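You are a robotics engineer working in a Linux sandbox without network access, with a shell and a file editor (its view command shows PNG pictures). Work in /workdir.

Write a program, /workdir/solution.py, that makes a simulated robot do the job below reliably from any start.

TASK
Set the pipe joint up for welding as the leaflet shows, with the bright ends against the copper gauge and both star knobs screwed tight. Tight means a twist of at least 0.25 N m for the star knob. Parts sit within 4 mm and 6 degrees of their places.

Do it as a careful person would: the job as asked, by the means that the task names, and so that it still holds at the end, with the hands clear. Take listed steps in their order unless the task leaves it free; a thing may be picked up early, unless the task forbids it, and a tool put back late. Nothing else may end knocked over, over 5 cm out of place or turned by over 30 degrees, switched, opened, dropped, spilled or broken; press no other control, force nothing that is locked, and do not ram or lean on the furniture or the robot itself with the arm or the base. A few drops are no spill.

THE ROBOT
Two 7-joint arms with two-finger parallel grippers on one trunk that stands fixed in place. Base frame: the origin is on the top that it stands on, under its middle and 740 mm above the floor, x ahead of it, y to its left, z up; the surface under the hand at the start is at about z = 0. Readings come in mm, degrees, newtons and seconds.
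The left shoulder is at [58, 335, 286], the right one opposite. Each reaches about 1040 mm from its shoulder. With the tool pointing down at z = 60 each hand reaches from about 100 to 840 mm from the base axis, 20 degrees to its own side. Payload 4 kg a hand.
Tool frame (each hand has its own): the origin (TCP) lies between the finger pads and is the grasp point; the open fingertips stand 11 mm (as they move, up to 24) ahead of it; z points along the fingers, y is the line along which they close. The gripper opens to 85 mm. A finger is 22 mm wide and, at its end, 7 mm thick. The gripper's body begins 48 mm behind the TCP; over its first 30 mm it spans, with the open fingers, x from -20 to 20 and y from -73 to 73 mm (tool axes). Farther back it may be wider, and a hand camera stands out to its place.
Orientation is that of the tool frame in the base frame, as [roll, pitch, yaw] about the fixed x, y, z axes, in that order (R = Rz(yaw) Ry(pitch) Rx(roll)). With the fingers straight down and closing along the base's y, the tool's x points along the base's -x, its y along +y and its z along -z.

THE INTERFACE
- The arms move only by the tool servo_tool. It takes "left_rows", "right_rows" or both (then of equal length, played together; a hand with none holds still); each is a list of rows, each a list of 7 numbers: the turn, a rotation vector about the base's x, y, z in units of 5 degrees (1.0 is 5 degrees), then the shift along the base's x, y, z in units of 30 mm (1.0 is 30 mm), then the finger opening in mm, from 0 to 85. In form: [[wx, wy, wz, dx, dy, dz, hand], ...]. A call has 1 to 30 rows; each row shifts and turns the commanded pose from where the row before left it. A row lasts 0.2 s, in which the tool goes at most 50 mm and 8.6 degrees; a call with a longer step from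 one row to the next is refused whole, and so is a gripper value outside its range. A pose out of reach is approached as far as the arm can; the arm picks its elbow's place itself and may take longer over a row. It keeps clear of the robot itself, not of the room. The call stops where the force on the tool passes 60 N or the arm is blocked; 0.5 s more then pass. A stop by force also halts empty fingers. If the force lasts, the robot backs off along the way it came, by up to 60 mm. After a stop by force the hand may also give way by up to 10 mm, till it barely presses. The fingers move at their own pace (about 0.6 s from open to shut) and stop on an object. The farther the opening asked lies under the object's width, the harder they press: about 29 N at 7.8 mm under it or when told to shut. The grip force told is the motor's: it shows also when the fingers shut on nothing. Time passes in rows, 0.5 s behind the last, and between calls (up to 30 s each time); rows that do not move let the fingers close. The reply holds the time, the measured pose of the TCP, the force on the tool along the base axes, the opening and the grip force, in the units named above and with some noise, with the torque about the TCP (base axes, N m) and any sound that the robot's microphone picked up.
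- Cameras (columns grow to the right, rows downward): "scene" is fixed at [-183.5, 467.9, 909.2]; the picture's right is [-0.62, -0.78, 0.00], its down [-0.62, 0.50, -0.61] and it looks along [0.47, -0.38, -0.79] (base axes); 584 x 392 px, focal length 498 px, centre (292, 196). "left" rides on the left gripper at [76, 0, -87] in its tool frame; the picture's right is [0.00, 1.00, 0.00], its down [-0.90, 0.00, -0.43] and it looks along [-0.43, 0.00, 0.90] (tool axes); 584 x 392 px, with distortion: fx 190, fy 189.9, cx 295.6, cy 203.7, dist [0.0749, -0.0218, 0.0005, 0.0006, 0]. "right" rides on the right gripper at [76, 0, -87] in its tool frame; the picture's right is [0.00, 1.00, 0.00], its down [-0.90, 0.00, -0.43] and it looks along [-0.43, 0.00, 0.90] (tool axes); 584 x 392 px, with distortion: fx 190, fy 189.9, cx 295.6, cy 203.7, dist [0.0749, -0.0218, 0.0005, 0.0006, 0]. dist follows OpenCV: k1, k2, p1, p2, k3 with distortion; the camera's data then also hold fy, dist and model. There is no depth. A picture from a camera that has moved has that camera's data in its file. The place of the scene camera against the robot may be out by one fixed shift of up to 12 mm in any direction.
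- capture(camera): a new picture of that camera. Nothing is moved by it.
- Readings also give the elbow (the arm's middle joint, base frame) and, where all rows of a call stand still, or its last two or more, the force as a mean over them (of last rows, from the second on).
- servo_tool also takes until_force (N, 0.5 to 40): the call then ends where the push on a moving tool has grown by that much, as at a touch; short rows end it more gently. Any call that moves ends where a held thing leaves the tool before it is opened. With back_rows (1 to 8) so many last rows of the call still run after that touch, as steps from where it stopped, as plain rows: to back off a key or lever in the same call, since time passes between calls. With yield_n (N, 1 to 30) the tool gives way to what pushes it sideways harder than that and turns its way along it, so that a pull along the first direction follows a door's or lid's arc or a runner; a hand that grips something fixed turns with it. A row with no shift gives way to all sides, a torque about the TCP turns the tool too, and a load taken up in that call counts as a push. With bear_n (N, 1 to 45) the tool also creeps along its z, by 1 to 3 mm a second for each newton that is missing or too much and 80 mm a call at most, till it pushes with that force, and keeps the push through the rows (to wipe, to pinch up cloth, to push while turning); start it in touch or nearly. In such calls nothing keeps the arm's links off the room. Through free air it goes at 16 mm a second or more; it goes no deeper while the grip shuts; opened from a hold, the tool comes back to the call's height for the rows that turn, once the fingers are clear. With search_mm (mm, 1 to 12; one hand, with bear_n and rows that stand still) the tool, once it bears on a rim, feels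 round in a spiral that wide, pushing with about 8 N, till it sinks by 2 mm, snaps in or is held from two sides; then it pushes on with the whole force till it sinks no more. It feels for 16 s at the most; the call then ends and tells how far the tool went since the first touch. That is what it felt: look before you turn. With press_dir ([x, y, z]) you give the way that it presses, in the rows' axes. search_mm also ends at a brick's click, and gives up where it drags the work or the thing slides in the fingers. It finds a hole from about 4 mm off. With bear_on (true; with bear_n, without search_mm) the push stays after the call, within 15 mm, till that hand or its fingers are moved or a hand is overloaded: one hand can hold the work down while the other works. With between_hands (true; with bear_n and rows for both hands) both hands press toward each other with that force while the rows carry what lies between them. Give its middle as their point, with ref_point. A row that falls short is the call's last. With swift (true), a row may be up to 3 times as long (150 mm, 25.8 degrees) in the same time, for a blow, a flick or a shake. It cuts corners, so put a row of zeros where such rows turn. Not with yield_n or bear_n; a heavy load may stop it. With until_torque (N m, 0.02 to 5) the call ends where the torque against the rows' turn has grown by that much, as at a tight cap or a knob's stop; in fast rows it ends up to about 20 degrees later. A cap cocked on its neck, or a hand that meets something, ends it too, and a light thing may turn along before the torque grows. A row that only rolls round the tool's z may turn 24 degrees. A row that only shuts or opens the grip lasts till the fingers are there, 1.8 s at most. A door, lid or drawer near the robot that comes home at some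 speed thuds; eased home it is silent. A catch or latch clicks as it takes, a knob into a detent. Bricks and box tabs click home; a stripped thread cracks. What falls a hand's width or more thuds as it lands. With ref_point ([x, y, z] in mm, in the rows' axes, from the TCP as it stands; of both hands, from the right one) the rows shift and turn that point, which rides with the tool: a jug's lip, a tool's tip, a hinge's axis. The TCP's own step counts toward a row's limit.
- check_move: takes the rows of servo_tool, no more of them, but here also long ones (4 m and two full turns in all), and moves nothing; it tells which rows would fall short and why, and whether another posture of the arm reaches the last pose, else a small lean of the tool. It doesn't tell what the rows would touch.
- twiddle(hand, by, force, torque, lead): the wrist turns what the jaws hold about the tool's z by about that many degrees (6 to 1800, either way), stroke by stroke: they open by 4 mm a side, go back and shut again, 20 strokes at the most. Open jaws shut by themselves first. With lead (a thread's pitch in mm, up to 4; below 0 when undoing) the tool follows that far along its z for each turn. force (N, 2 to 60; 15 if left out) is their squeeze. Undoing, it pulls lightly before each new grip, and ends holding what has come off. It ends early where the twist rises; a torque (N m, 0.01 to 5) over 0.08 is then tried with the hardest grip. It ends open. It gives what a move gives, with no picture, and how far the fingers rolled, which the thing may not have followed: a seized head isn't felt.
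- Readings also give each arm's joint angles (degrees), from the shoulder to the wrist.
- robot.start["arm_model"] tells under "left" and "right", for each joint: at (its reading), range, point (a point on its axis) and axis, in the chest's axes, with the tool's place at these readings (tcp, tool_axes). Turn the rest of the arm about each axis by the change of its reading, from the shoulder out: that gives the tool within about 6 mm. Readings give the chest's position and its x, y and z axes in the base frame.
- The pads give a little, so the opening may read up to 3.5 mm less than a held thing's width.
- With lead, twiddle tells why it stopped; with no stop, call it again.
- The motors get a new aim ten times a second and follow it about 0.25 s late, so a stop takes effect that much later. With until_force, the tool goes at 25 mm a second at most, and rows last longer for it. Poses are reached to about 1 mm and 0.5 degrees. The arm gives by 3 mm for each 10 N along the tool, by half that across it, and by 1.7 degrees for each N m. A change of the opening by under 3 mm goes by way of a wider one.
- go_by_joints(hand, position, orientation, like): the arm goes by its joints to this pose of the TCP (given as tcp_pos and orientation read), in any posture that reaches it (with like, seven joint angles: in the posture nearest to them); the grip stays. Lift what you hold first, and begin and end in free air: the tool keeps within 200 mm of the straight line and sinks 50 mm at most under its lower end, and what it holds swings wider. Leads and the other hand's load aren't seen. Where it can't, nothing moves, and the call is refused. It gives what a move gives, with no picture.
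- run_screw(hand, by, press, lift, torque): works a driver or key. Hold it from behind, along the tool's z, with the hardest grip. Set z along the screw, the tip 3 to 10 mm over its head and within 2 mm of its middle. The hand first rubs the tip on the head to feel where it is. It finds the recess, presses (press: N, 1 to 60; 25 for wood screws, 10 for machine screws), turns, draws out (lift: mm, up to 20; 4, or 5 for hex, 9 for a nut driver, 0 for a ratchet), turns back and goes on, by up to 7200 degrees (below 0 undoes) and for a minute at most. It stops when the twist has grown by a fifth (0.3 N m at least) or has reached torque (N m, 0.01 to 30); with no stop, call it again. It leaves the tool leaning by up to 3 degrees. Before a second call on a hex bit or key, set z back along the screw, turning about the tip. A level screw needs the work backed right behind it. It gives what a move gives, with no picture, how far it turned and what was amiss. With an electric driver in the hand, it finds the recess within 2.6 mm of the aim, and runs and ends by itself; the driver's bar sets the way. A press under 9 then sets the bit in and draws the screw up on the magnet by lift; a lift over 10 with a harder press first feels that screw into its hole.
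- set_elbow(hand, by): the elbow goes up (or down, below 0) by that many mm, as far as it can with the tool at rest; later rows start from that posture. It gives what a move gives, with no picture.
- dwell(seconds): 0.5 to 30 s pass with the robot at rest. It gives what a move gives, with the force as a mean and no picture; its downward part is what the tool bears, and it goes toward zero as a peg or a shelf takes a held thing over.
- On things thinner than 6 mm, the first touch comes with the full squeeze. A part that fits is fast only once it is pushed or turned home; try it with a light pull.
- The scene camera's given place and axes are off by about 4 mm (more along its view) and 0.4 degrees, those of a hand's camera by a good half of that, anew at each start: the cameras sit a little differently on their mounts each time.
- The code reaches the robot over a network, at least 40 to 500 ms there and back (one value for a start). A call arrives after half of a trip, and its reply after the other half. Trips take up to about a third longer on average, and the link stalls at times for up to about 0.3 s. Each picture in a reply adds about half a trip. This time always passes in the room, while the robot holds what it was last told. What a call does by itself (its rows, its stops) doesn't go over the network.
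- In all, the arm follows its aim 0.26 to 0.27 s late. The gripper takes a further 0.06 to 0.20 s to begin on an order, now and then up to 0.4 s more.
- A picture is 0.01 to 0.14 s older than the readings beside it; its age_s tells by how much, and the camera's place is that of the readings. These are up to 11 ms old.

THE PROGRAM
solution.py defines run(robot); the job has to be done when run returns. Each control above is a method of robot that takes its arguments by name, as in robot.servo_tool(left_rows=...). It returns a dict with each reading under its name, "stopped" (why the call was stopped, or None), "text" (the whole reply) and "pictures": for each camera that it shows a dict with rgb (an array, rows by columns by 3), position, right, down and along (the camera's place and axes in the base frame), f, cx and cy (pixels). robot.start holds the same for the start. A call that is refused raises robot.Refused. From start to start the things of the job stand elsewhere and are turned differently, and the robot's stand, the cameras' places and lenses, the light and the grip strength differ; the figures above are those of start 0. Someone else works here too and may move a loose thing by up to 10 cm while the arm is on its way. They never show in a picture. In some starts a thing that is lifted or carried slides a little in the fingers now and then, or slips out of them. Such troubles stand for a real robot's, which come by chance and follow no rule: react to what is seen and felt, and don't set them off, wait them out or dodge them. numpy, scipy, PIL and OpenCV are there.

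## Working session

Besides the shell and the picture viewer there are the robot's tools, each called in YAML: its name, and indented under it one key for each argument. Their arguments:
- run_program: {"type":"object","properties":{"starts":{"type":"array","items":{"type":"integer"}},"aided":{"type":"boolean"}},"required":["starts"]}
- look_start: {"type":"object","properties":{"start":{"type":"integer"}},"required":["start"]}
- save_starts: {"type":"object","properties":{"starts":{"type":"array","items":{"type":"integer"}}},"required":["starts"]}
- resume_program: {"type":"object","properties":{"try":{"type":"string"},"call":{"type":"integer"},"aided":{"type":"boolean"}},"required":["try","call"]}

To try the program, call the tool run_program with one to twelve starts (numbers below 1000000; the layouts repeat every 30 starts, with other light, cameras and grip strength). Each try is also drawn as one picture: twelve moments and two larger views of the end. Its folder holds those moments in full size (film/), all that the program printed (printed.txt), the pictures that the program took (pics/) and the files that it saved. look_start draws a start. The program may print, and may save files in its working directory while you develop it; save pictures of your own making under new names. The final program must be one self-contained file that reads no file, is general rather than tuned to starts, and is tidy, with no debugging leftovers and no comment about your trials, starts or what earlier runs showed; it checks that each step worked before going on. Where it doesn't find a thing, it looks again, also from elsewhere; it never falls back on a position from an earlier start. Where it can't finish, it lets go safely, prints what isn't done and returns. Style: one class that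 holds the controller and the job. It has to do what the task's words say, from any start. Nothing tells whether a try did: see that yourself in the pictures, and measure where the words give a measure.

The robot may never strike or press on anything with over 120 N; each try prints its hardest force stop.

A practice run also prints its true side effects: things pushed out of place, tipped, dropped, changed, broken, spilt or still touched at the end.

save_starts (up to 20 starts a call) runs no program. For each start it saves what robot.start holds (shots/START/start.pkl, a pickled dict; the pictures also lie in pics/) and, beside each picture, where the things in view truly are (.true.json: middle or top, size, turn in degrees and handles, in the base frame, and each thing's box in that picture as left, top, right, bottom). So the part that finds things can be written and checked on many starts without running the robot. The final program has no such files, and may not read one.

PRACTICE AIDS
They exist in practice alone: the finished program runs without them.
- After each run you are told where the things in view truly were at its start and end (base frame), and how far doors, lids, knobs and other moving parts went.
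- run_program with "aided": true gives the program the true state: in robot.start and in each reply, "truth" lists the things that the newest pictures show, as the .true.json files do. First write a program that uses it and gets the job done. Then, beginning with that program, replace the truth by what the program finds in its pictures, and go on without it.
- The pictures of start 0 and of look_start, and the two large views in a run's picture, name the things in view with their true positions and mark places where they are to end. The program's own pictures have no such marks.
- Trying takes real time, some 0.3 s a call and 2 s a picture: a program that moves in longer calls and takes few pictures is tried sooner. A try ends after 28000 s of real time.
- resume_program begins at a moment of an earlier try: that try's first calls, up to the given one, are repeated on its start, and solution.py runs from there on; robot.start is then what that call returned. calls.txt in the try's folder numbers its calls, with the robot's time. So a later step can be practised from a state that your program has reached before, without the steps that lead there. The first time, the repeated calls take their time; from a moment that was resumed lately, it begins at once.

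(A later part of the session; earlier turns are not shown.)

```bash
cd /workdir && ls && wc -l src/*.py && cat src/a_geom.py src/b_models.py
```

```text
base.py
build.py
c4.pkl
cam.py
e1.py
e2.py
e3.py
kin.py
lib.py
mont.py
old_aided.py
pics
runs
shots
solution.py
src
start0
t1.py
t10.py
t11.py
t12.py
t13.py
t2.py
t3.py
t4.py
t5.py
t6.py
t7.py
t8.py
t9.py
tab.py
v
zoom.py
  152 src/a_geom.py
  214 src/b_models.py
  313 src/c_vision.py
   79 src/d_world.py
  692 src/e_job.py
   59 src/z_dev.py
 1509 total
"""Sets a pipe joint up for welding on a fixture plate, in the order of the leaflet.

Lengths are in mm, angles in degrees, poses are 4 x 4 matrices. The plate's frame has its origin
on the plate's top under the gauge slot, x toward the clamp posts and y along the pipes.
"""
import functools
import itertools
from types import SimpleNamespace

import cv2
import numpy as np
from scipy import ndimage
from scipy.optimize import least_squares
from scipy.spatial import ConvexHull
from scipy.spatial.distance import cdist
from scipy.spatial.transform import Rotation

HANDS = ("left", "right")
SIDE = {"left": 1, "right": -1}


# ---------------------------------------------------------------- poses

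def shift(x=0.0, y=0.0, z=0.0):
    pose = np.eye(4)
    pose[:3, 3] = x, y, z
    return pose


def turn(x=0.0, y=0.0, z=0.0):
    """The pose that turns by the rotation vector (x, y, z)."""
    pose = np.eye(4)
    pose[:3, :3] = cv2.Rodrigues(np.radians(np.array([x, y, z], float)))[0]
    return pose


def nudge(six):
    return shift(*six[:3]) @ turn(*six[3:])


def inverse(pose):
    out = np.eye(4)
    out[:3, :3] = pose[:3, :3].T
    out[:3, 3] = -pose[:3, :3].T @ pose[:3, 3]
    return out


def apply(pose, points):
    return np.asarray(points, float) @ pose[:3, :3].T + pose[:3, 3]


def rotvec(pose):
    return Rotation.from_matrix(pose[:3, :3]).as_rotvec(degrees=True)


def apart(a, b):
    """Distance and angle between two poses."""
    return np.linalg.norm(a[:3, 3] - b[:3, 3]), np.linalg.norm(rotvec(inverse(a) @ b))


def heading(vector):
    return np.degrees(np.arctan2(vector[1], vector[0]))


def pointing_down(yaw, lean=0.0):
    """A tool with its camera toward yaw; with lean above 0 the wrist leans to the camera's side."""
    return turn(z=yaw) @ turn(y=lean) @ turn(x=180)


def box(xs, ys, zs):
    return np.array(list(itertools.product(xs, ys, zs)), float)


def circle(radius, z, x=0.0, y=0.0, count=32):
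    angle = np.arange(count) * 2 * np.pi / count
    return np.c_[x + radius * np.cos(angle), y + radius * np.sin(angle), np.full(count, float(z))]


def lathe(profile, x=0.0, y=0.0, count=32):
    """The corners of a round solid, given by (radius, z) pairs."""
    return np.vstack([circle(radius, z, x, y, count) for radius, z in profile])


def prism(half_length, section):
    """The corners of a solid that runs along x and has this (y, z) section."""
    return np.array([(x, y, z) for x in (-half_length, half_length) for y, z in section], float)


def fill(corners, spacing):
    """Points on all lines between a solid's corners, about that far apart."""
    lines = [np.linspace(a, b, int(np.linalg.norm(a - b) / spacing) + 2)
             for a, b in itertools.combinations(corners, 2)]
    points = np.vstack([corners] + lines)
    return points[np.unique(np.round(points / spacing), axis=0, return_index=True)[1]]


def unit(vectors):
    return vectors / np.maximum(np.linalg.norm(vectors, axis=-1, keepdims=True), 1e-9)


def raising(up):
    """The shortest turn that makes this direction point up."""
    axis = np.cross(up, (0, 0, 1))
    angle = np.degrees(np.arctan2(np.linalg.norm(axis), up[2]))
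    return turn(*(angle * unit(axis))) if axis.any() else turn(x=angle)


# ---------------------------------------------------------------- cameras

def project(view, points):
    """Pixels of points of the base frame."""
    local = (np.asarray(points, float) - view.pose[:3, 3]) @ view.pose[:3, :3]
    depth = np.maximum(local[..., 2], 1.0)
    x, y = local[..., 0] / depth, local[..., 1] / depth
    square = np.minimum(x * x + y * y, 4.0)
    k1, k2, p1, p2, k3 = view.dist
    gain = 1 + square * (k1 + square * (k2 + square * k3))
    u = x * gain + 2 * p1 * x * y + p2 * (square + 2 * x * x)
    v = y * gain + 2 * p2 * x * y + p1 * (square + 2 * y * y)
    pixels = np.stack([view.lens[0, 0] * u + view.lens[0, 2], view.lens[1, 1] * v + view.lens[1, 2]], -1)
    return np.clip(pixels, -5000, 5000)


def on_level(view, pixels, z):
    """Where the rays of these pixels meet the height z."""
    pixels = np.asarray(pixels, float).reshape(-1, 1, 2)
    flat = cv2.undistortPointsIter(pixels, view.lens, view.dist, None, None, (3, 20, 1e-5)).reshape(-1, 2)
    rays = np.c_[flat, np.ones(len(flat))] @ view.pose[:3, :3].T
    return view.pose[:3, 3] + rays * ((z - view.pose[2, 3]) / np.minimum(rays[:, 2], -1e-3))[:, None]


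def sample(image, pixels):
    """An image's values at these pixels; zero outside the picture."""
    shape = pixels.shape[:-1]
    flat = pixels.reshape(-1, 2).astype(np.float32)
    count = len(flat)
    grid = np.pad(flat, ((0, 256 - count % 256), (0, 0))).reshape(-1, 256, 2)
    values = cv2.remap(image, grid, None, cv2.INTER_LINEAR)
    return values.reshape(-1, *image.shape[2:])[:count].reshape(*shape, *image.shape[2:])


def tool_pose(reply, hand):
    pose = shift(*reply[hand + "_tcp_pos"])
    pose[:3, :3] = Rotation.from_euler("xyz", reply[hand + "_orientation"], degrees=True).as_matrix()
    return pose


def camera_pose(picture):
    pose = shift(*picture["position"])
    axes = np.array([picture["right"], picture["down"], picture["along"]], float).T
    pose[:3, :3] = Rotation.from_matrix(axes).as_matrix()
    return pose


# ---------------------------------------------------------------- the fixture and its parts

PLATE_TOP = 30.0
BOARD_TOP = 9.0
HOLDER_TOP = 23.0
PLATE = box((-75, 105), (-150, 150), (-PLATE_TOP, 0))
HOLES = box((-50, 0, 50), range(-125, 126, 50), (0,))
HOLE_RADIUS = 8.0
FITTINGS = [box((-20, 20), (-6, 6), (0, 14))] + [
    lathe([(radius, 0), (radius, top)], x, y)
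    for y in (-50, 50) for radius, x, top in ((4, 45, 90), (11, 85, 60), (4, 85, 75))]
THREAD_PITCH = 1.25
KNOB_TORQUE = 0.4
KNOB_HOME = 72.7


def ring_mark(bright, dark, facing):
    """A round edge on a part's surface: a circle on its bright side, one on its dark side."""
    return SimpleNamespace(points=(bright + dark) / 2, inward=bright - dark,
                           facing=np.broadcast_to(np.array(facing, float), bright.shape))


def peg(x=0.0):
    return lathe([(6, -16), (7.5, -14.5), (7.5, 0)], x)


def make_kind(name, solids, grips, ups, twins, places, entry, marks=(), is_round=False):
    """One kind of part.

    solids: (convex solid, colour) pairs; grips: (frame whose y axis joins the pads, width, depth of the
    fingertips); ups: the directions of its own frame that can point up at rest, the handiest first; twins:
    the turns that leave it alike; places: where it belongs on the plate; entry: how far it sinks into its place.
    """
    body = [solid for solid, colour in solids if colour == solids[0][1]]
    filling = np.vstack([fill(solid[::1 + 3 * is_round], 9) for solid in body])
    return SimpleNamespace(name=name, solids=solids, colour=solids[0][1], marks=marks, grips=grips,
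                           ups=unit(np.array(ups, float)), twins=twins, places=places, entry=entry,
                           is_round=is_round, corners=np.vstack([solid for solid, _ in solids]),
                           filling=filling, middle=(filling.min(0) + filling.max(0)) / 2)


ALL_ROUND = [turn(z=yaw) for yaw in range(0, 360, 15)]
END_FOR_END = [np.eye(4), turn(z=180)]

VEE = make_kind(
    "vee block",
    [(prism(35, [(0, 0), (25 * s, 0), (25 * s, 30), (21 * s, 30), (0, 9)]), "gold") for s in (1, -1)]
    + [(peg(x), "grey") for x in (-25, 25)],
    grips=[(shift(x, 0, 17), 50, 10) for x in (0, 9, 17, 23)] + [(shift(0, 14, 14) @ turn(z=90), 70, 9)],
    ups=[(0, 0, 1), (0, 1, 0), (0, 0.64, 0.77), (1, 0, 0), (0, 0, -1)], twins=END_FOR_END,
    places=[shift(y=y) @ turn(z=90) for y in (50, -50)], entry=16)
PIN = make_kind(
    "stop pin", [(lathe([(12, 0), (12, 39), (8.3, 46)]), "red"), (peg(), "grey")],
    grips=[(shift(z=26), 24, 8)], ups=[(1, 0, 0), (0, 0, 1), (0, 0, -1)], twins=ALL_ROUND,
    places=[shift(y=y) for y in (125, -125)], entry=16, is_round=True)
GAUGE = make_kind(
    "gauge", [(box((-15, 15), (-1.5, 1.5), (0, 95)), "copper")],
    grips=[(shift(z=82), 3, 11), (shift(z=82) @ turn(z=90), 30, 11)], ups=[(0, 1, 0), (0, 0, 1)],
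    twins=END_FOR_END + [shift(z=95) @ turn(x=180), shift(z=95) @ turn(y=180)], places=[np.eye(4)], entry=14)
PIPE = make_kind(
    "pipe", [(lathe([(21, -55), (21, 53), (18.5, 55)]), "grey")],
    marks=[ring_mark(circle(21, 37.5), circle(21, 36.5), circle(1, 0))],
    grips=[(shift(z=z), 42, 7) for z in (0, -8, -15, -22)], ups=[(1, 0, 0), (0, 0, 1), (0, 0, -1)],
    twins=ALL_ROUND, places=[shift(0, 56.5 * s, 39.2) @ turn(x=90 * s) for s in (1, -1)], entry=31, is_round=True)
STRAP = make_kind(
    "clamp strap", [(box((-56, 56), (-12, 12), (0, 12)), "blue")],
    marks=[ring_mark(circle(5.3, z, x), circle(4.3, z, x), (0, 0, z - 6)) for x in (4, 44) for z in (0, 12)],
    grips=[(shift(-4, 0, 6), 24, 8), (shift(-4, 0, 6) @ turn(x=90), 12, 8)], ups=[(0, 0, 1), (0, 1, 0)],
    twins=[np.eye(4), shift(z=12) @ turn(x=180)], places=[shift(41, y, 60.3) for y in (50, -50)], entry=30)
KNOB = make_kind(
    "star knob", [(lathe([(17.5, 6), (18.7, 8), (18.7, 20), (17.5, 22)]), "grey"), (lathe([(9, 0), (9, 6)]), "grey")],
    marks=[ring_mark(circle(a, 22), circle(b, 22), (0, 0, 1)) for a, b in ((4.4, 3.4), (5.4, 6.4))],
    grips=[(shift(z=14), 38, 8)], ups=[(0, 0, 1), (1, 0, 0), (0.57, 0, 0.82), (0, 0, -1)], twins=ALL_ROUND,
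    places=[shift(45, y, 80.5) for y in (50, -50)], entry=9, is_round=True)
LEAFLET_ORDER = (VEE, PIN, GAUGE, PIPE, STRAP, KNOB)


def middle_of(kind, pose):
    return apply(pose, kind.middle)


def levelled(kind, pose):
    """Of all the poses that a round part seems to have, the one with its y axis level."""
    if not kind.is_round:
        return pose
    return pose @ turn(z=heading(pose[2, :2]))


def misplaced(kind, pose, goal):
    """How far, in mm and degrees, a part is from a goal, allowing for its symmetry."""
    distance = np.linalg.norm(middle_of(kind, pose) - middle_of(kind, goal))
    if kind.is_round:
        return distance, np.degrees(np.arccos(np.clip(pose[:3, 2] @ goal[:3, 2], -1, 1)))
    return distance, min(apart(pose @ twin, goal)[1] for twin in kind.twins)


def overlap(first, second):
    """Whether two parts would fill the same space."""
    return cdist(*(apply(part.pose, part.kind.filling) for part in (first, second))).min() < 6


# ---------------------------------------------------------------- the robot

UPPER_ARM, FOREARM, WRIST_TO_TCP = 420.8, 314.4, 309.4
SHOULDER = {hand: np.array([60.0, 330.0 * SIDE[hand], 286.0]) for hand in HANDS}
JOINT_LIMITS = np.array([165, 115, 175, 142, 160, 113, 155])
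FOLDED = np.array([0, -8, 0, 58, 0, 112, 0.0])
STANDS = [lathe([(48, 0), (48, 330)], *SHOULDER[hand][:2], count=16) for hand in HANDS] + [
    lathe([(35, 0), (35, 1000)], count=16), lathe([(52, 0), (52, 105)], count=16), box((-90, 78), (-30, 30), (95, 130))]
CAMERA_IN_TOOL = shift(76, 0, -87) @ turn(y=-25.5) @ turn(z=90)


def fingertip(opening):
    """How far the fingertips stand ahead of the TCP; they swing forward as they close."""
    return np.sqrt(57.15 ** 2 - (opening / 2 - 4.9) ** 2) - 32.4


def hand_solids(opening):
    """The hand as convex solids in the tool frame; the last two are its camera and the wrist's bulge."""
    y, z = opening / 2, fingertip(opening)
    finger = [prism(11, [(y, z), (y + 7, z), (y + 7, z - 40), (y, z - 40)]),
              prism(10.5, [(y + 7, z - 7), (y + 13, z - 10), (y + 14, z - 40), (y + 7, z - 40)]),
              prism(14, [(y, z - 38), (y + 14, z - 35), (y + 31, z - 47), (y + 31, z - 58), (y, z - 52)]),
              prism(14, [(y + 31, z - 50), (y + 15, z - 55), (45, -100), (72, -95)]),
              prism(20, [(y, z - 42), (y + 15, z - 42), (24, -85), (4, -85)])]
    return finger + [solid * (1, -1, 1) for solid in finger] + [
        lathe([(28, -66), (44, -80), (46, -200)], count=8), box((-20, 20), (-32, 32), (-50, -80)),
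        box((30, 95), (-18, 18), (-72, -125)), box((0, 80), (-48, 48), (-140, -180))]


@functools.lru_cache(maxsize=None)
def hand_points(width, opening):
    """Points all over the hand as it closes from an opening to a width."""
    wide, narrow = hand_solids(opening), hand_solids(width)
    return np.vstack([fill(solid, 6) for solid in wide[:10] + narrow[:1] + narrow[5:6]]
                     + [fill(solid, 16) for solid in wide[10:]])


def holds(kind):
    """The ways to hold a part: (cost, the part's pose in the tool frame, width between the pads)."""
    for (frame, width, depth), lean, flip, less in itertools.product(
            kind.grips, range(-180, 180, 15), (0, 180), (0, 4, 8)):
        tool = frame @ turn(y=lean) @ pointing_down(flip) @ shift(z=depth - less - fingertip(width))
        lever = np.linalg.norm(np.cross(frame[:3, 3] - kind.middle, kind.places[0][2, :3]))
        yield (lever / 18) ** 2 + (less / 4) ** 2 + (width != kind.grips[0][1]), inverse(tool), width


def arm_frames(hand, joints):
    """Elbow, wrist and tool pose for these joint angles."""
    spin = SIDE[hand]
    frame = shift(*SHOULDER[hand]) @ turn(z=-spin * joints[0])
    frames = []
    for bend, twist, length in zip(joints[1::2], joints[2::2], (UPPER_ARM, FOREARM, WRIST_TO_TCP)):
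        frame = frame @ turn(y=bend) @ turn(z=spin * twist) @ shift(z=length)
        frames.append(frame)
    return frames[0][:3, 3], frames[1][:3, 3], frames[2] @ turn(z=180)


def posture(hand, tool):
    """Joint angles that reach a tool pose with the elbow straight up, or None."""
    reach = tool[:3, 3] - WRIST_TO_TCP * tool[:3, 2] - SHOULDER[hand]
    cosine = (reach @ reach - UPPER_ARM ** 2 - FOREARM ** 2) / (2 * UPPER_ARM * FOREARM)
    if not -1 < cosine < 0.94 or np.hypot(*reach[:2]) < 120:
        return None
    elbow = np.arccos(cosine)
    shoulder = np.arctan2(np.hypot(*reach[:2]), reach[2]) - np.arctan2(
        FOREARM * np.sin(elbow), UPPER_ARM + FOREARM * cosine)
    azimuth, spin = heading(reach), SIDE[hand]
    wrist = (turn(z=azimuth) @ turn(y=np.degrees(shoulder + elbow))).T @ tool @ turn(z=180)
    bend = np.degrees(np.arccos(np.clip(wrist[2, 2], -1, 1)))
    joints = np.array([-spin * azimuth, np.degrees(shoulder), 0, np.degrees(elbow),
                       spin * heading(wrist[:2, 2]), bend, spin * heading((-wrist[2, 0], wrist[2, 1]))])
    return joints if bend > 12 and (np.abs(joints) < JOINT_LIMITS).all() else None


def raised(hand, joints, radius, height):
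    """A posture in the same direction with the tool pointing down, no farther out and no lower than given."""
    reach = arm_frames(hand, joints)[1] - SHOULDER[hand]
    spot = shift(np.clip(np.hypot(*reach[:2]), 270, radius), 0, max(reach[2] - WRIST_TO_TCP, height - SHOULDER[hand][2]))
    lifted = posture(hand, shift(*SHOULDER[hand]) @ turn(z=heading(reach)) @ spot @ pointing_down(0))
    return None if lifted is None else np.r_[lifted[:6], joints[6]]


def stances(hand, tools):
    """Those tool poses that the arm reaches from above, the easiest first: (cost, pose, joints)."""
    tools = np.asarray(tools)
    leans, rolls = np.degrees(np.arccos(np.clip(-tools[:, 2, 2], -1, 1))), np.degrees(np.arcsin(tools[:, 2, 1].clip(-1, 1)))
    options = [((lean / 35) ** 2 + (roll / 20) ** 2, tool, posture(hand, tool))
               for lean, roll, tool in zip(leans, rolls, tools) if lean < 63]
    return sorted(((cost + strain(joints), tool, joints) for cost, tool, joints in options if joints is not None),
                  key=lambda option: option[0])


def strain(joints):
    """A cost that grows as a posture nears the ends of the joints or a stretched elbow or wrist."""
    over = np.array([abs(joints[6]) - 100, abs(joints[4]) - 80, 3 * (joints[3] - 132), 1.5 * (45 - joints[3]),
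                     2 * (25 - joints[5]), abs(joints[0]) - 90])
    return float(((np.maximum(over, 0) / 30) ** 2).sum())


def arm_balls(hand, joints):
    """The arm as balls: their centres and radii."""
    elbow, wrist, tool = arm_frames(hand, joints)
    on_hand = apply(tool, [(0, 0, -5), (0, 38, -65), (0, -38, -65), (0, 0, -125), (70, 0, -95), (35, 0, -160)])
    centres = np.vstack([np.linspace(SHOULDER[hand], elbow, 8), np.linspace(elbow, wrist, 7)[1:],
                         np.linspace(wrist, apply(tool, (0, 0, -180)), 4)[1:], on_hand])
    return centres, np.r_[np.full(17, 55.0), 45, 40, 40, 48, 32, 55]


def gap_between(first, second):
    distance = np.linalg.norm(first[0][:, None] - second[0][None], axis=2)
    return (distance - first[1][:, None] - second[1][None]).min()
```

```bash
cd /workdir && cat src/c_vision.py src/d_world.py
```

```text
# ---------------------------------------------------------------- colours and masks

TABLE_TINT = np.array([0.825, 1.0, 0.875])


def table_pixels(rgb):
    colours = rgb.reshape(-1, 3).astype(float) + 4
    green = np.log(colours[:, 1] / np.sqrt(colours[:, 0] * colours[:, 2]))
    return colours[(green > 0.1) & (green < 0.25) & (colours[:, 1] > np.maximum(colours[:, 0] * 1.08, 60))]


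def colour_maps(rgb, gains):
    """For each colour, how much every pixel is of it (0 to 1); "bright" is a log brightness."""
    def above(value, limit, width):
        return np.clip(0.5 + (value - limit) / (2 * width), 0, 1)

    smooth = cv2.GaussianBlur(rgb, (0, 0), 0.7)
    burnt = above(smooth.min(2), 225, 20)[..., None]
    logs = np.log(smooth * (gains + (1 - gains) * burnt) + 5).astype(np.float32)
    warm, yellow = logs[..., 0] - logs[..., 1], logs[..., 1] - logs[..., 2]
    gold, red, green = yellow - 1.3 * np.abs(warm), warm - 1.2 * yellow, 0.8 * warm - 0.6 * yellow
    return {
        "gold": above(gold, 0.4, 0.12),
        "red": above(red, 0.25, 0.15) * above(warm, 0.3, 0.1),
        "copper": above(warm, 0.37, 0.08) * above(-red, -0.18, 0.1) * above(-gold, -0.25, 0.1),
        "blue": above(-yellow - 0.5 * warm, 0.25, 0.1) * above(-yellow, 0.08, 0.08),
        "grey": above(green, -0.11, 0.04) * above(-np.hypot(warm, yellow), -0.21, 0.07),
        "table": above(-np.hypot(warm + 0.17, yellow - 0.12), -0.1, 0.02),
        "wood": above(-np.hypot(1.4 * (warm - 0.18), yellow - 0.36), -0.18, 0.02),
        "bright": 1.5 * np.log(rgb.mean(2) + 10).astype(np.float32)}


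def silhouette(view, solids, grow=0):
    """A mask of convex solids of the base frame."""
    mask = np.zeros(view.rgb.shape[:2], np.uint8)
    for solid in solids:
        ahead = solid[(solid - view.pose[:3, 3]) @ view.pose[:3, 2] > 12]
        if len(ahead) > 2:
            cv2.fillConvexPoly(mask, cv2.convexHull(np.round(project(view, ahead) * 8).astype(np.int32)), 1, shift=3)
    return cv2.dilate(mask, disc(grow)) > 0


def disc(radius):
    return cv2.getStructuringElement(cv2.MORPH_ELLIPSE, (2 * radius + 1, 2 * radius + 1))


def robot_solids(readings, camera):
    """What of the robot can stand in a camera's view."""
    ball = lathe([(0.5, -0.9), (1, -0.3), (1, 0.3), (0.5, 0.9)], count=8)
    solids = []
    for hand in HANDS:
        own = hand == camera
        shapes = hand_solids(readings[hand + "_opening"])
        solids += [apply(tool_pose(readings, hand), solid) for solid in (shapes[:-2] if own else shapes)]
        centres = arm_balls(hand, readings[hand + "_joint angles"])[0][:10 if own else 17]
        solids += [np.vstack([a + 55 * ball, b + 55 * ball]) for a, b in zip(centres, centres[1:])]
    return solids + STANDS


def screened(views, solids):
    """The views, with these convex solids known to hide what lies behind them."""
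    screens = [ConvexHull(solid).equations for solid in solids]
    return [SimpleNamespace(**{**vars(view), "screens": screens}) for view in views]


def visible(view, points):
    clear = sample(view.free, project(view, points)) > 0.99
    for planes in view.screens:
        start, end = (ends @ planes[:, :3].T + planes[:, 3] + 0.3 for ends in (points, view.pose[:3, 3]))
        crossing = start / np.where(start == end, 1e-9, start - end)
        clear &= np.where(start >= end, crossing, 0).max(1).clip(0) >= np.where(start < end, crossing, 1).min(1)
    return clear


def patches(mask, least):
    """The mask without its patches of fewer pixels than that."""
    _, labels, stats, _ = cv2.connectedComponentsWithStats(mask.astype(np.uint8), connectivity=4)
    return (stats[:, cv2.CC_STAT_AREA] >= least)[labels] & mask


# ---------------------------------------------------------------- finding the plate

def dark_spots(view):
    """The places at the plate's height where a view shows a dark spot of a hole's size."""
    grid = np.stack(np.meshgrid(np.arange(0, 950, 2.0), np.arange(-900, 800, 2.0), PLATE_TOP, indexing="ij"), -1)[:, :, 0]
    pixels = project(view, grid)
    bright = cv2.GaussianBlur(sample(view.colours["bright"], pixels), (0, 0), 1.0)
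    rim = disc(7) - np.pad(disc(6), 1)
    contrast = cv2.erode(bright, rim) - cv2.dilate(bright, disc(1))
    on_grey = cv2.filter2D(sample(view.colours["grey"] * view.free, pixels), -1, rim / rim.sum()) > 0.6
    return grid[(contrast > 0.35) & (contrast == cv2.dilate(contrast, disc(8))) & on_grey]


def guess_plate(views):
    """The plate's pose from the grid of its holes, or None."""
    face = box(np.linspace(-68, 98, 9), np.linspace(-143, 143, 13), (0,))
    best, best_score = None, 12
    for view in views:
        spots = dark_spots(view)
        for a, b in itertools.permutations(spots, 2):
            if abs(np.linalg.norm(b - a) - 50) > 3:
                continue
            frame = shift(*a) @ turn(z=heading(b - a) - 90)
            local = apply(inverse(frame), spots)
            for hole in HOLES:
                distance = np.linalg.norm((local + hole)[:, None] - HOLES[None], axis=2)
                matched = (distance.min(0) < 5).sum()
                if matched < 8 or matched + 10 <= best_score:
                    continue
                pose = frame @ shift(*-hole)
                points = apply(pose, face)
                grey = (2 * sample(view.colours["grey"], project(view, points)) - 1) * visible(view, points)
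                score = matched + 10 * grey.mean() - 0.1 * np.minimum(distance.min(0), 5).mean()
                if score > best_score:
                    best, best_score = pose, score
    return best


def measure_holes(view, plate):
    """The holes that a view shows whole, and the pixels of their middles."""
    patch = np.stack(np.meshgrid(np.arange(-20, 20.1, 0.5), np.arange(-20, 20.1, 0.5), 0, indexing="ij"), -1)[:, :, 0]
    grey = view.rgb.mean(2)
    holes, pixels = [], []
    for hole in HOLES:
        where = project(view, apply(plate, hole + patch))
        shade = sample(grey, where)
        labels = ndimage.label(shade < (np.median(shade) + np.percentile(shade, 5)) / 2)[0]
        near = labels[28:53, 28:53]
        if not near.any():
            continue
        spot = labels == np.bincount(near[near > 0]).argmax()
        middle = patch[spot].mean(0)
        distance = np.linalg.norm(patch - middle, axis=2)
        whole = sample(view.free, where)[distance < HOLE_RADIUS + 2].min() > 0.99
        if whole and distance[spot].max() < HOLE_RADIUS + 1 and distance[~spot].min() > HOLE_RADIUS - 1.5:
            holes.append(hole)
            pixels.append(project(view, apply(plate, hole + middle)))
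    return np.reshape(holes, (-1, 3)), np.reshape(pixels, (-1, 2))


# ---------------------------------------------------------------- finding the parts

def outline(kind, pose, view):
    """The edges that a part should show: (colour, points of the part, outward normals in the picture)."""
    def seen(points):
        return project(view, apply(pose, points))

    def normals_of(points, tangents, inward):
        along = unit(seen(points + 0.05 * unit(tangents)) - seen(points))
        normals = np.c_[along[:, 1], -along[:, 0]]
        return normals * np.where((normals * inward).sum(1) > 0, -1, 1)[:, None]

    rims = [solid[cv2.convexHull(seen(solid).astype(np.float32), returnPoints=False).ravel()]
            for solid, _ in kind.solids]
    rims = [np.vstack([rim, rim[:1]]) for rim in rims]
    polygons = [seen(rim) for rim in rims]
    edges = []
    for index, (rim, polygon) in enumerate(zip(rims, polygons)):
        length = np.r_[0, np.cumsum(np.linalg.norm(np.diff(polygon, axis=0), axis=1) + 1e-6)]
        count = int(np.clip(length[-1] / 2.5, 16, 110))
        stations = (np.arange(count) + 0.5) * length[-1] / count
        side = np.searchsorted(length, stations) - 1
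        tangents = rim[side + 1] - rim[side]
        points = rim[side] + tangents * ((stations - length[side]) / np.diff(length)[side])[:, None]
        normals = normals_of(points, tangents, polygon[:-1].mean(0) - seen(points))
        beyond = seen(points) + 1.5 * normals
        bare = np.ones(count, bool)
        for other in polygons[:index] + polygons[index + 1:]:
            sides, offsets = np.diff(other, axis=0), beyond[:, None] - other[:-1]
            cross = sides[:, 0] * offsets[..., 1] - sides[:, 1] * offsets[..., 0]
            bare &= (cross.min(1) < 0) & (cross.max(1) > 0)
        edges.append((kind.solids[index][1], points[bare], normals[bare]))
    eye = apply(inverse(pose), view.pose[:3, 3])
    for mark in kind.marks:
        shown = (unit(eye - mark.points) * unit(mark.facing)).sum(1) > 0.3
        tangents = np.roll(mark.points, 1, 0) - np.roll(mark.points, -1, 0)
        normals = normals_of(mark.points, tangents, seen(mark.points + mark.inward) - seen(mark.points))
        edges.append(("bright", mark.points[shown], normals[shown]))
    hidden_below = HOLDER_TOP + 9 if kind is GAUGE and abs(pose[2, 2]) > 0.9 else -np.inf
    clear = [visible(view, apply(pose, points)) & (apply(pose, points)[:, 2] > hidden_below) for _, points, _ in edges]
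    return [(colour, points[keep], normals[keep]) for (colour, points, normals), keep in zip(edges, clear) if keep.any()]


def probe_edges(view, colour, pixels, normals, reach):
    """Along each normal, where the colour ends: the offset, how sure that is, and the colour's step there."""
    offsets = np.arange(-2 * reach - 5, 2 * reach + 6) / 2
    where = pixels[:, None] + offsets[None, :, None] * normals[:, None]
    shade, rgb = sample(view.colours[colour], where), sample(view.rgb, where)
    step = np.clip(ndimage.correlate1d(shade, np.array([1, 1, 1, 0, 0, 0, -1, -1, -1]) / 3, axis=1), 0, 1)
    slope = np.linalg.norm(np.roll(rgb, 1, 1) - np.roll(rgb, -1, 1), axis=2)
    strength = (step + 0.12 * (colour != "bright")) * (np.minimum(slope, 25) + 5 if reach > 3 else slope)
    strength *= (sample(view.free, where) > 0.99) * np.exp(-0.5 * (offsets / reach) ** 2) * (np.abs(offsets) <= reach)
    rows, peak = np.arange(len(pixels)), np.clip(strength.argmax(1), 2, len(offsets) - 3)
    sure = np.minimum(strength[rows, peak] / 12, 1)
    peak += np.stack([slope[rows, peak + k] for k in (-1, 0, 1)]).argmax(0) - 1
    before, at, after = (slope[rows, peak + k] for k in (-1, 0, 1))
    fraction = np.clip(0.5 * (after - before) / np.maximum(2 * at - before - after, 1e-3), -0.5, 0.5)
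    return offsets[peak] + fraction / 2, sure, step[rows, peak]


def fit(kind, pose, views, spread, axes=None, reaches=(10, 10, 6, 4, 2, 2, 2)):
    """Moves a part until its edges lie on those of the pictures.

    spread: how far it may shift along and turn about the three axes (those of the base, if none are given).
    """
    pivot = shift(*middle_of(kind, pose))
    if axes is not None:
        pivot[:3, :3] = axes[:3, :3]
    local, spread, six = inverse(pivot) @ pose, np.array(spread, float), np.zeros(6)
    for reach in reaches:
        now = pivot @ nudge(six) @ local
        varied = [pivot @ nudge(six + 0.05 * step) @ local for step in np.eye(6)]
        slopes, gaps, weights = [np.zeros((0, 6))], [np.zeros(0)], [np.zeros(0)]
        for view in views:
            for colour, points, normals in outline(kind, now, view):
                pixels = project(view, np.stack([apply(each, points) for each in [now] + varied]))
                offset, sure, _ = probe_edges(view, colour, pixels[0], normals, reach)
                slopes.append(((pixels[1:] - pixels[0]) * normals).sum(2).T / 0.05)
                gaps.append(offset)
                weights.append(sure * (1.0 if colour in (kind.colour, "bright") else 0.3))
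        slopes, gaps, weights = np.vstack(slopes), np.concatenate(gaps), np.concatenate(weights)
        change = np.zeros(6)
        for scale in (0.6 * reach, 0.3 * reach, 0.2 * reach):
            trust = weights / (1 + ((gaps - slopes @ change) / scale) ** 2)
            change = np.linalg.solve(slopes.T * trust @ slopes + np.diag(spread ** -2),
                                     slopes.T @ (trust * gaps) - six / spread ** 2)
        six += change
    return pivot @ nudge(six) @ local


def agreement(kind, pose, views):
    """How well (0 to 1) the pictures bear a pose out; views that hardly show the part do not count."""
    body = [apply(pose, solid) for solid, colour in kind.solids if colour == kind.colour]
    pegs = [apply(pose, solid[:32].mean(0)) for solid, colour in kind.solids if colour != kind.colour]
    scores = []
    for view, past_body in zip(views, screened(views, body)):
        edges, marks = [], []
        for colour, points, normals in outline(kind, pose, view):
            offset, sure, step = probe_edges(view, colour, project(view, apply(pose, points)), normals, 2)
            hit = np.minimum(step / 0.4 + 0.4 * sure * (colour == "grey"), 1) * np.exp(-0.5 * (offset / 1.1) ** 4)
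            (marks if colour == "bright" else edges).extend(hit)
        if len(edges) < 10:
            continue
        score = np.mean(edges)
        if kind.marks:
            score = 0.75 * score + 0.25 * (np.mean(marks) if len(marks) >= 5 else 0.5)
        if pegs:
            absent = sample(view.colours[kind.colour], project(view, pegs)) * visible(past_body, np.array(pegs))
            score -= 0.25 * absent.mean()
        scores.append(score)
    return float(np.mean((sorted(scores, reverse=True) + [0.3, 0.3])[:max(2, len(scores) - 1)]))


def blobs(kind, view):
    """The middle pixels of patches that have the part's colour and about its size."""
    mask = ((view.colours[kind.colour] > 0.5) & (view.free > 0)).astype(np.uint8)
    if kind.colour == "grey":
        mask = cv2.morphologyEx(mask, cv2.MORPH_OPEN, disc(2))
    _, _, stats, middles = cv2.connectedComponentsWithStats(cv2.morphologyEx(mask, cv2.MORPH_CLOSE, disc(1)))
    face = np.sort(np.ptp(kind.filling, axis=0))[1:].prod()
    for area, pixel in zip(stats[1:, cv2.CC_STAT_AREA], middles[1:]):
        if area >= 25:
            ball = on_level(view, pixel, 30) + 10 * np.vstack([np.eye(3), -np.eye(3), circle(1, 0, count=8)])
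            size = area * 260 / max(cv2.contourArea(cv2.convexHull(project(view, ball).astype(np.float32))), 1e-3)
            if 0.2 * face < size < 3.5 * face:
                yield pixel


def rest_poses(kind, views, pixel):
    """The ways to lie behind a pixel of the first view that best agree with the part's colour in all views."""
    points, best = 0.85 * kind.filling[::len(kind.filling) // 70 + 1] + 0.15 * kind.middle, []
    for up in kind.ups:
        laid = raising(up) @ shift(*-kind.middle)
        yaws = (0,) if kind.is_round and abs(up[2]) > 0.99 else range(0, 360, 12)
        spots = [on_level(views[0], pixel, floor - apply(laid, kind.corners)[:, 2].min())[0] for floor in range(0, 70, 10)]
        poses = np.array([shift(*spot) @ turn(z=yaw) @ laid for spot in spots for yaw in yaws])
        cloud = points @ poses[:, :3, :3].transpose(0, 2, 1) + poses[:, None, :3, 3]
        shares = [((sample(view.colours[kind.colour], pixels) - 0.5) * sample(view.free, pixels)).mean(1)
                  for view in views for pixels in [project(view, cloud)]]
        match = shares[0] + np.maximum(shares, -0.1).sum(0)
        best.append((match.max(), poses[match.argmax()]))
    for match, pose in best:
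        if match > max(0.3, 0.6 * max(match for match, _ in best)):
            yield pose
            turned = shift(*middle_of(kind, pose)) @ turn(z=180) @ shift(*-middle_of(kind, pose)) @ pose
            if misplaced(kind, turned, pose)[1] > 20:
                yield turned


def nearest_views(views, point, count=4):
    shown = [view for view in views if visible(view, point + box((-8, 8), (-8, 8), (0,))).any()]
    return sorted(shown, key=lambda view: np.linalg.norm(view.pose[:3, 3] - point))[:count]


def search(kind, views, newest, wanted):
    """The parts of a kind that so many newest views show at spots for which wanted(spot) holds, the surest first."""
    found = []
    for view in views[-newest:]:
        for pixel in blobs(kind, view):
            spot = on_level(view, pixel, 30)[0]
            if not wanted(spot) or sum(part.score > 0.7 and np.linalg.norm(
                    project(view, middle_of(kind, part.pose)) - pixel) < 12 for part in found) > 1:
                continue
            others = [view] + [other for other in nearest_views(views, spot) if other is not view][:3]
            fits = [fit(kind, pose, others, (15, 15, 15, 4, 4, 15)) for pose in rest_poses(kind, others, pixel)]
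            parts = [SimpleNamespace(kind=kind, pose=levelled(kind, pose), score=agreement(
                kind, pose, nearest_views(views, middle_of(kind, pose))))
                for pose in fits if -8 < apply(pose, kind.corners)[:, 2].min() < 115]
            found += sorted(parts, key=lambda part: -part.score)[:1]
    found.sort(key=lambda part: -part.score)
    return [part for rank, part in enumerate(found) if not any(overlap(part, better) for better in found[:rank])]


# ---------------------------------------------------------------- the bench as a map of heights

MAP_CORNER = np.array([-320.0, -1024.0])
CELL, VOXEL = 4, 16
CELLS = MAP_CORNER + CELL * (np.moveaxis(np.indices((320, 500)), 0, -1) + 0.5)
LEVELS = (0, 9, 18, 30, 45, 60, 80, 105, 135, 170, 210)
UNSEEN, WALL = 280, 1000


def solids_of(parts):
    return [apply(part.pose, solid) for part in parts for solid, _ in part.kind.solids]


def floor_seen(view, plate, parts):
    """For each pixel, the height of the table, board or plate that it shows, or would but for the parts."""
    wood, table = (view.colours[colour] > 0.5 for colour in ("wood", "table"))
    ground = patches(cv2.dilate((wood | table).astype(np.uint8), disc(1)) > 0, 2500)
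    floor = np.select([patches(table, 60) & ground, patches(wood, 150) & ground], [0, BOARD_TOP], WALL)
    known = solids_of(parts)
    if plate is not None:
        floor[silhouette(view, [apply(plate, PLATE)])] = PLATE_TOP
        known += [apply(plate, solid) for solid in FITTINGS]
    covered = silhouette(view, known, 2)
    foreign = cv2.morphologyEx(((floor == WALL) & ~covered).astype(np.uint8), cv2.MORPH_OPEN, disc(2)) > 0
    unknown = ((floor == WALL) & ~foreign) | covered | (view.free == 0)
    floor = floor[tuple(ndimage.distance_transform_edt(unknown, return_distances=False, return_indices=True))]
    return np.where(view.free == 0, WALL, floor)


def carve(heights, view, plate=None, parts=()):
    """Lowers the map wherever the view sees past a height to the floor behind."""
    floor = np.pad(floor_seen(view, plate, parts), 1, constant_values=WALL)
    near = np.linalg.norm(CELLS - view.pose[:2, 3], axis=2) < 1.6 * view.pose[2, 3]
    for level in LEVELS:
        open_cells = np.nonzero(near & (heights > level))
        pixels = project(view, np.c_[CELLS[open_cells], np.full(len(open_cells[0]), level)])
        column, row = np.clip(np.round(pixels).astype(int) + 1, 0, np.array(floor.shape[::-1]) - 1).T
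        heights[tuple(index[floor[row, column] <= level] for index in open_cells)] = level


def bench_of(heights):
    """The cells over the table and round the robot; walls may stand anywhere else."""
    table = patches(cv2.morphologyEx((heights == 0).astype(np.uint8), cv2.MORPH_OPEN, disc(3)) > 0, 400)
    robot = np.vstack([circle(135, 0, *SHOULDER[hand][:2]) for hand in HANDS] + [circle(200, 0)])
    corners = np.vstack([np.argwhere(table), (robot[:, :2] - MAP_CORNER) / CELL]).astype(np.int32)
    return cv2.fillConvexPoly(np.zeros(heights.shape, np.uint8), cv2.convexHull(corners[:, ::-1].copy()), 1) > 0


def relief(heights, solids):
    """A map of heights by the millimetre, with the walls and these convex solids on it."""
    fine = np.where(bench_of(heights), heights, WALL).astype(np.float32).repeat(CELL, 0).repeat(CELL, 1)
    for solid in solids:
        low, high = (np.clip(corner[:2] - MAP_CORNER, 0, fine.shape).astype(int) for corner in (solid.min(0), solid.max(0) + 1))
        window = np.s_[low[0]:high[0], low[1]:high[1]]
        planes = ConvexHull(solid).equations
        rise = np.where(np.abs(planes[:, 2]) < 1e-4, 1e-4, planes[:, 2])
        z = -((np.moveaxis(np.mgrid[window], 0, -1) + MAP_CORNER + 0.5) @ planes[:, :2].T + planes[:, 3]) / rise
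        top, bottom = z[..., rise > 0].min(-1), z[..., rise < 0].max(-1)
        fine[window] = np.maximum(fine[window], np.where(top >= bottom, top, 0))
    return fine


def height_under(fine, points):
    cells = np.clip((points[..., :2] - MAP_CORNER).astype(int), 0, np.array(fine.shape) - 1)
    return fine[cells[..., 0], cells[..., 1]]


def distance_field(fine):
    """For each voxel over the bench, how far the nearest thing is."""
    coarse = fine.reshape(fine.shape[0] // VOXEL, VOXEL, -1, VOXEL).max((1, 3))
    return VOXEL * (ndimage.distance_transform_edt(coarse[..., None] < VOXEL * np.arange(60)) - 0.5)


def room_around(field, balls):
    """The least gap between any of the balls and the things on the bench."""
    voxels = (balls[0] - np.r_[MAP_CORNER, 0]) / VOXEL - 0.5
    return (ndimage.map_coordinates(field, voxels.T, order=1, mode="nearest") - balls[1]).min()
```

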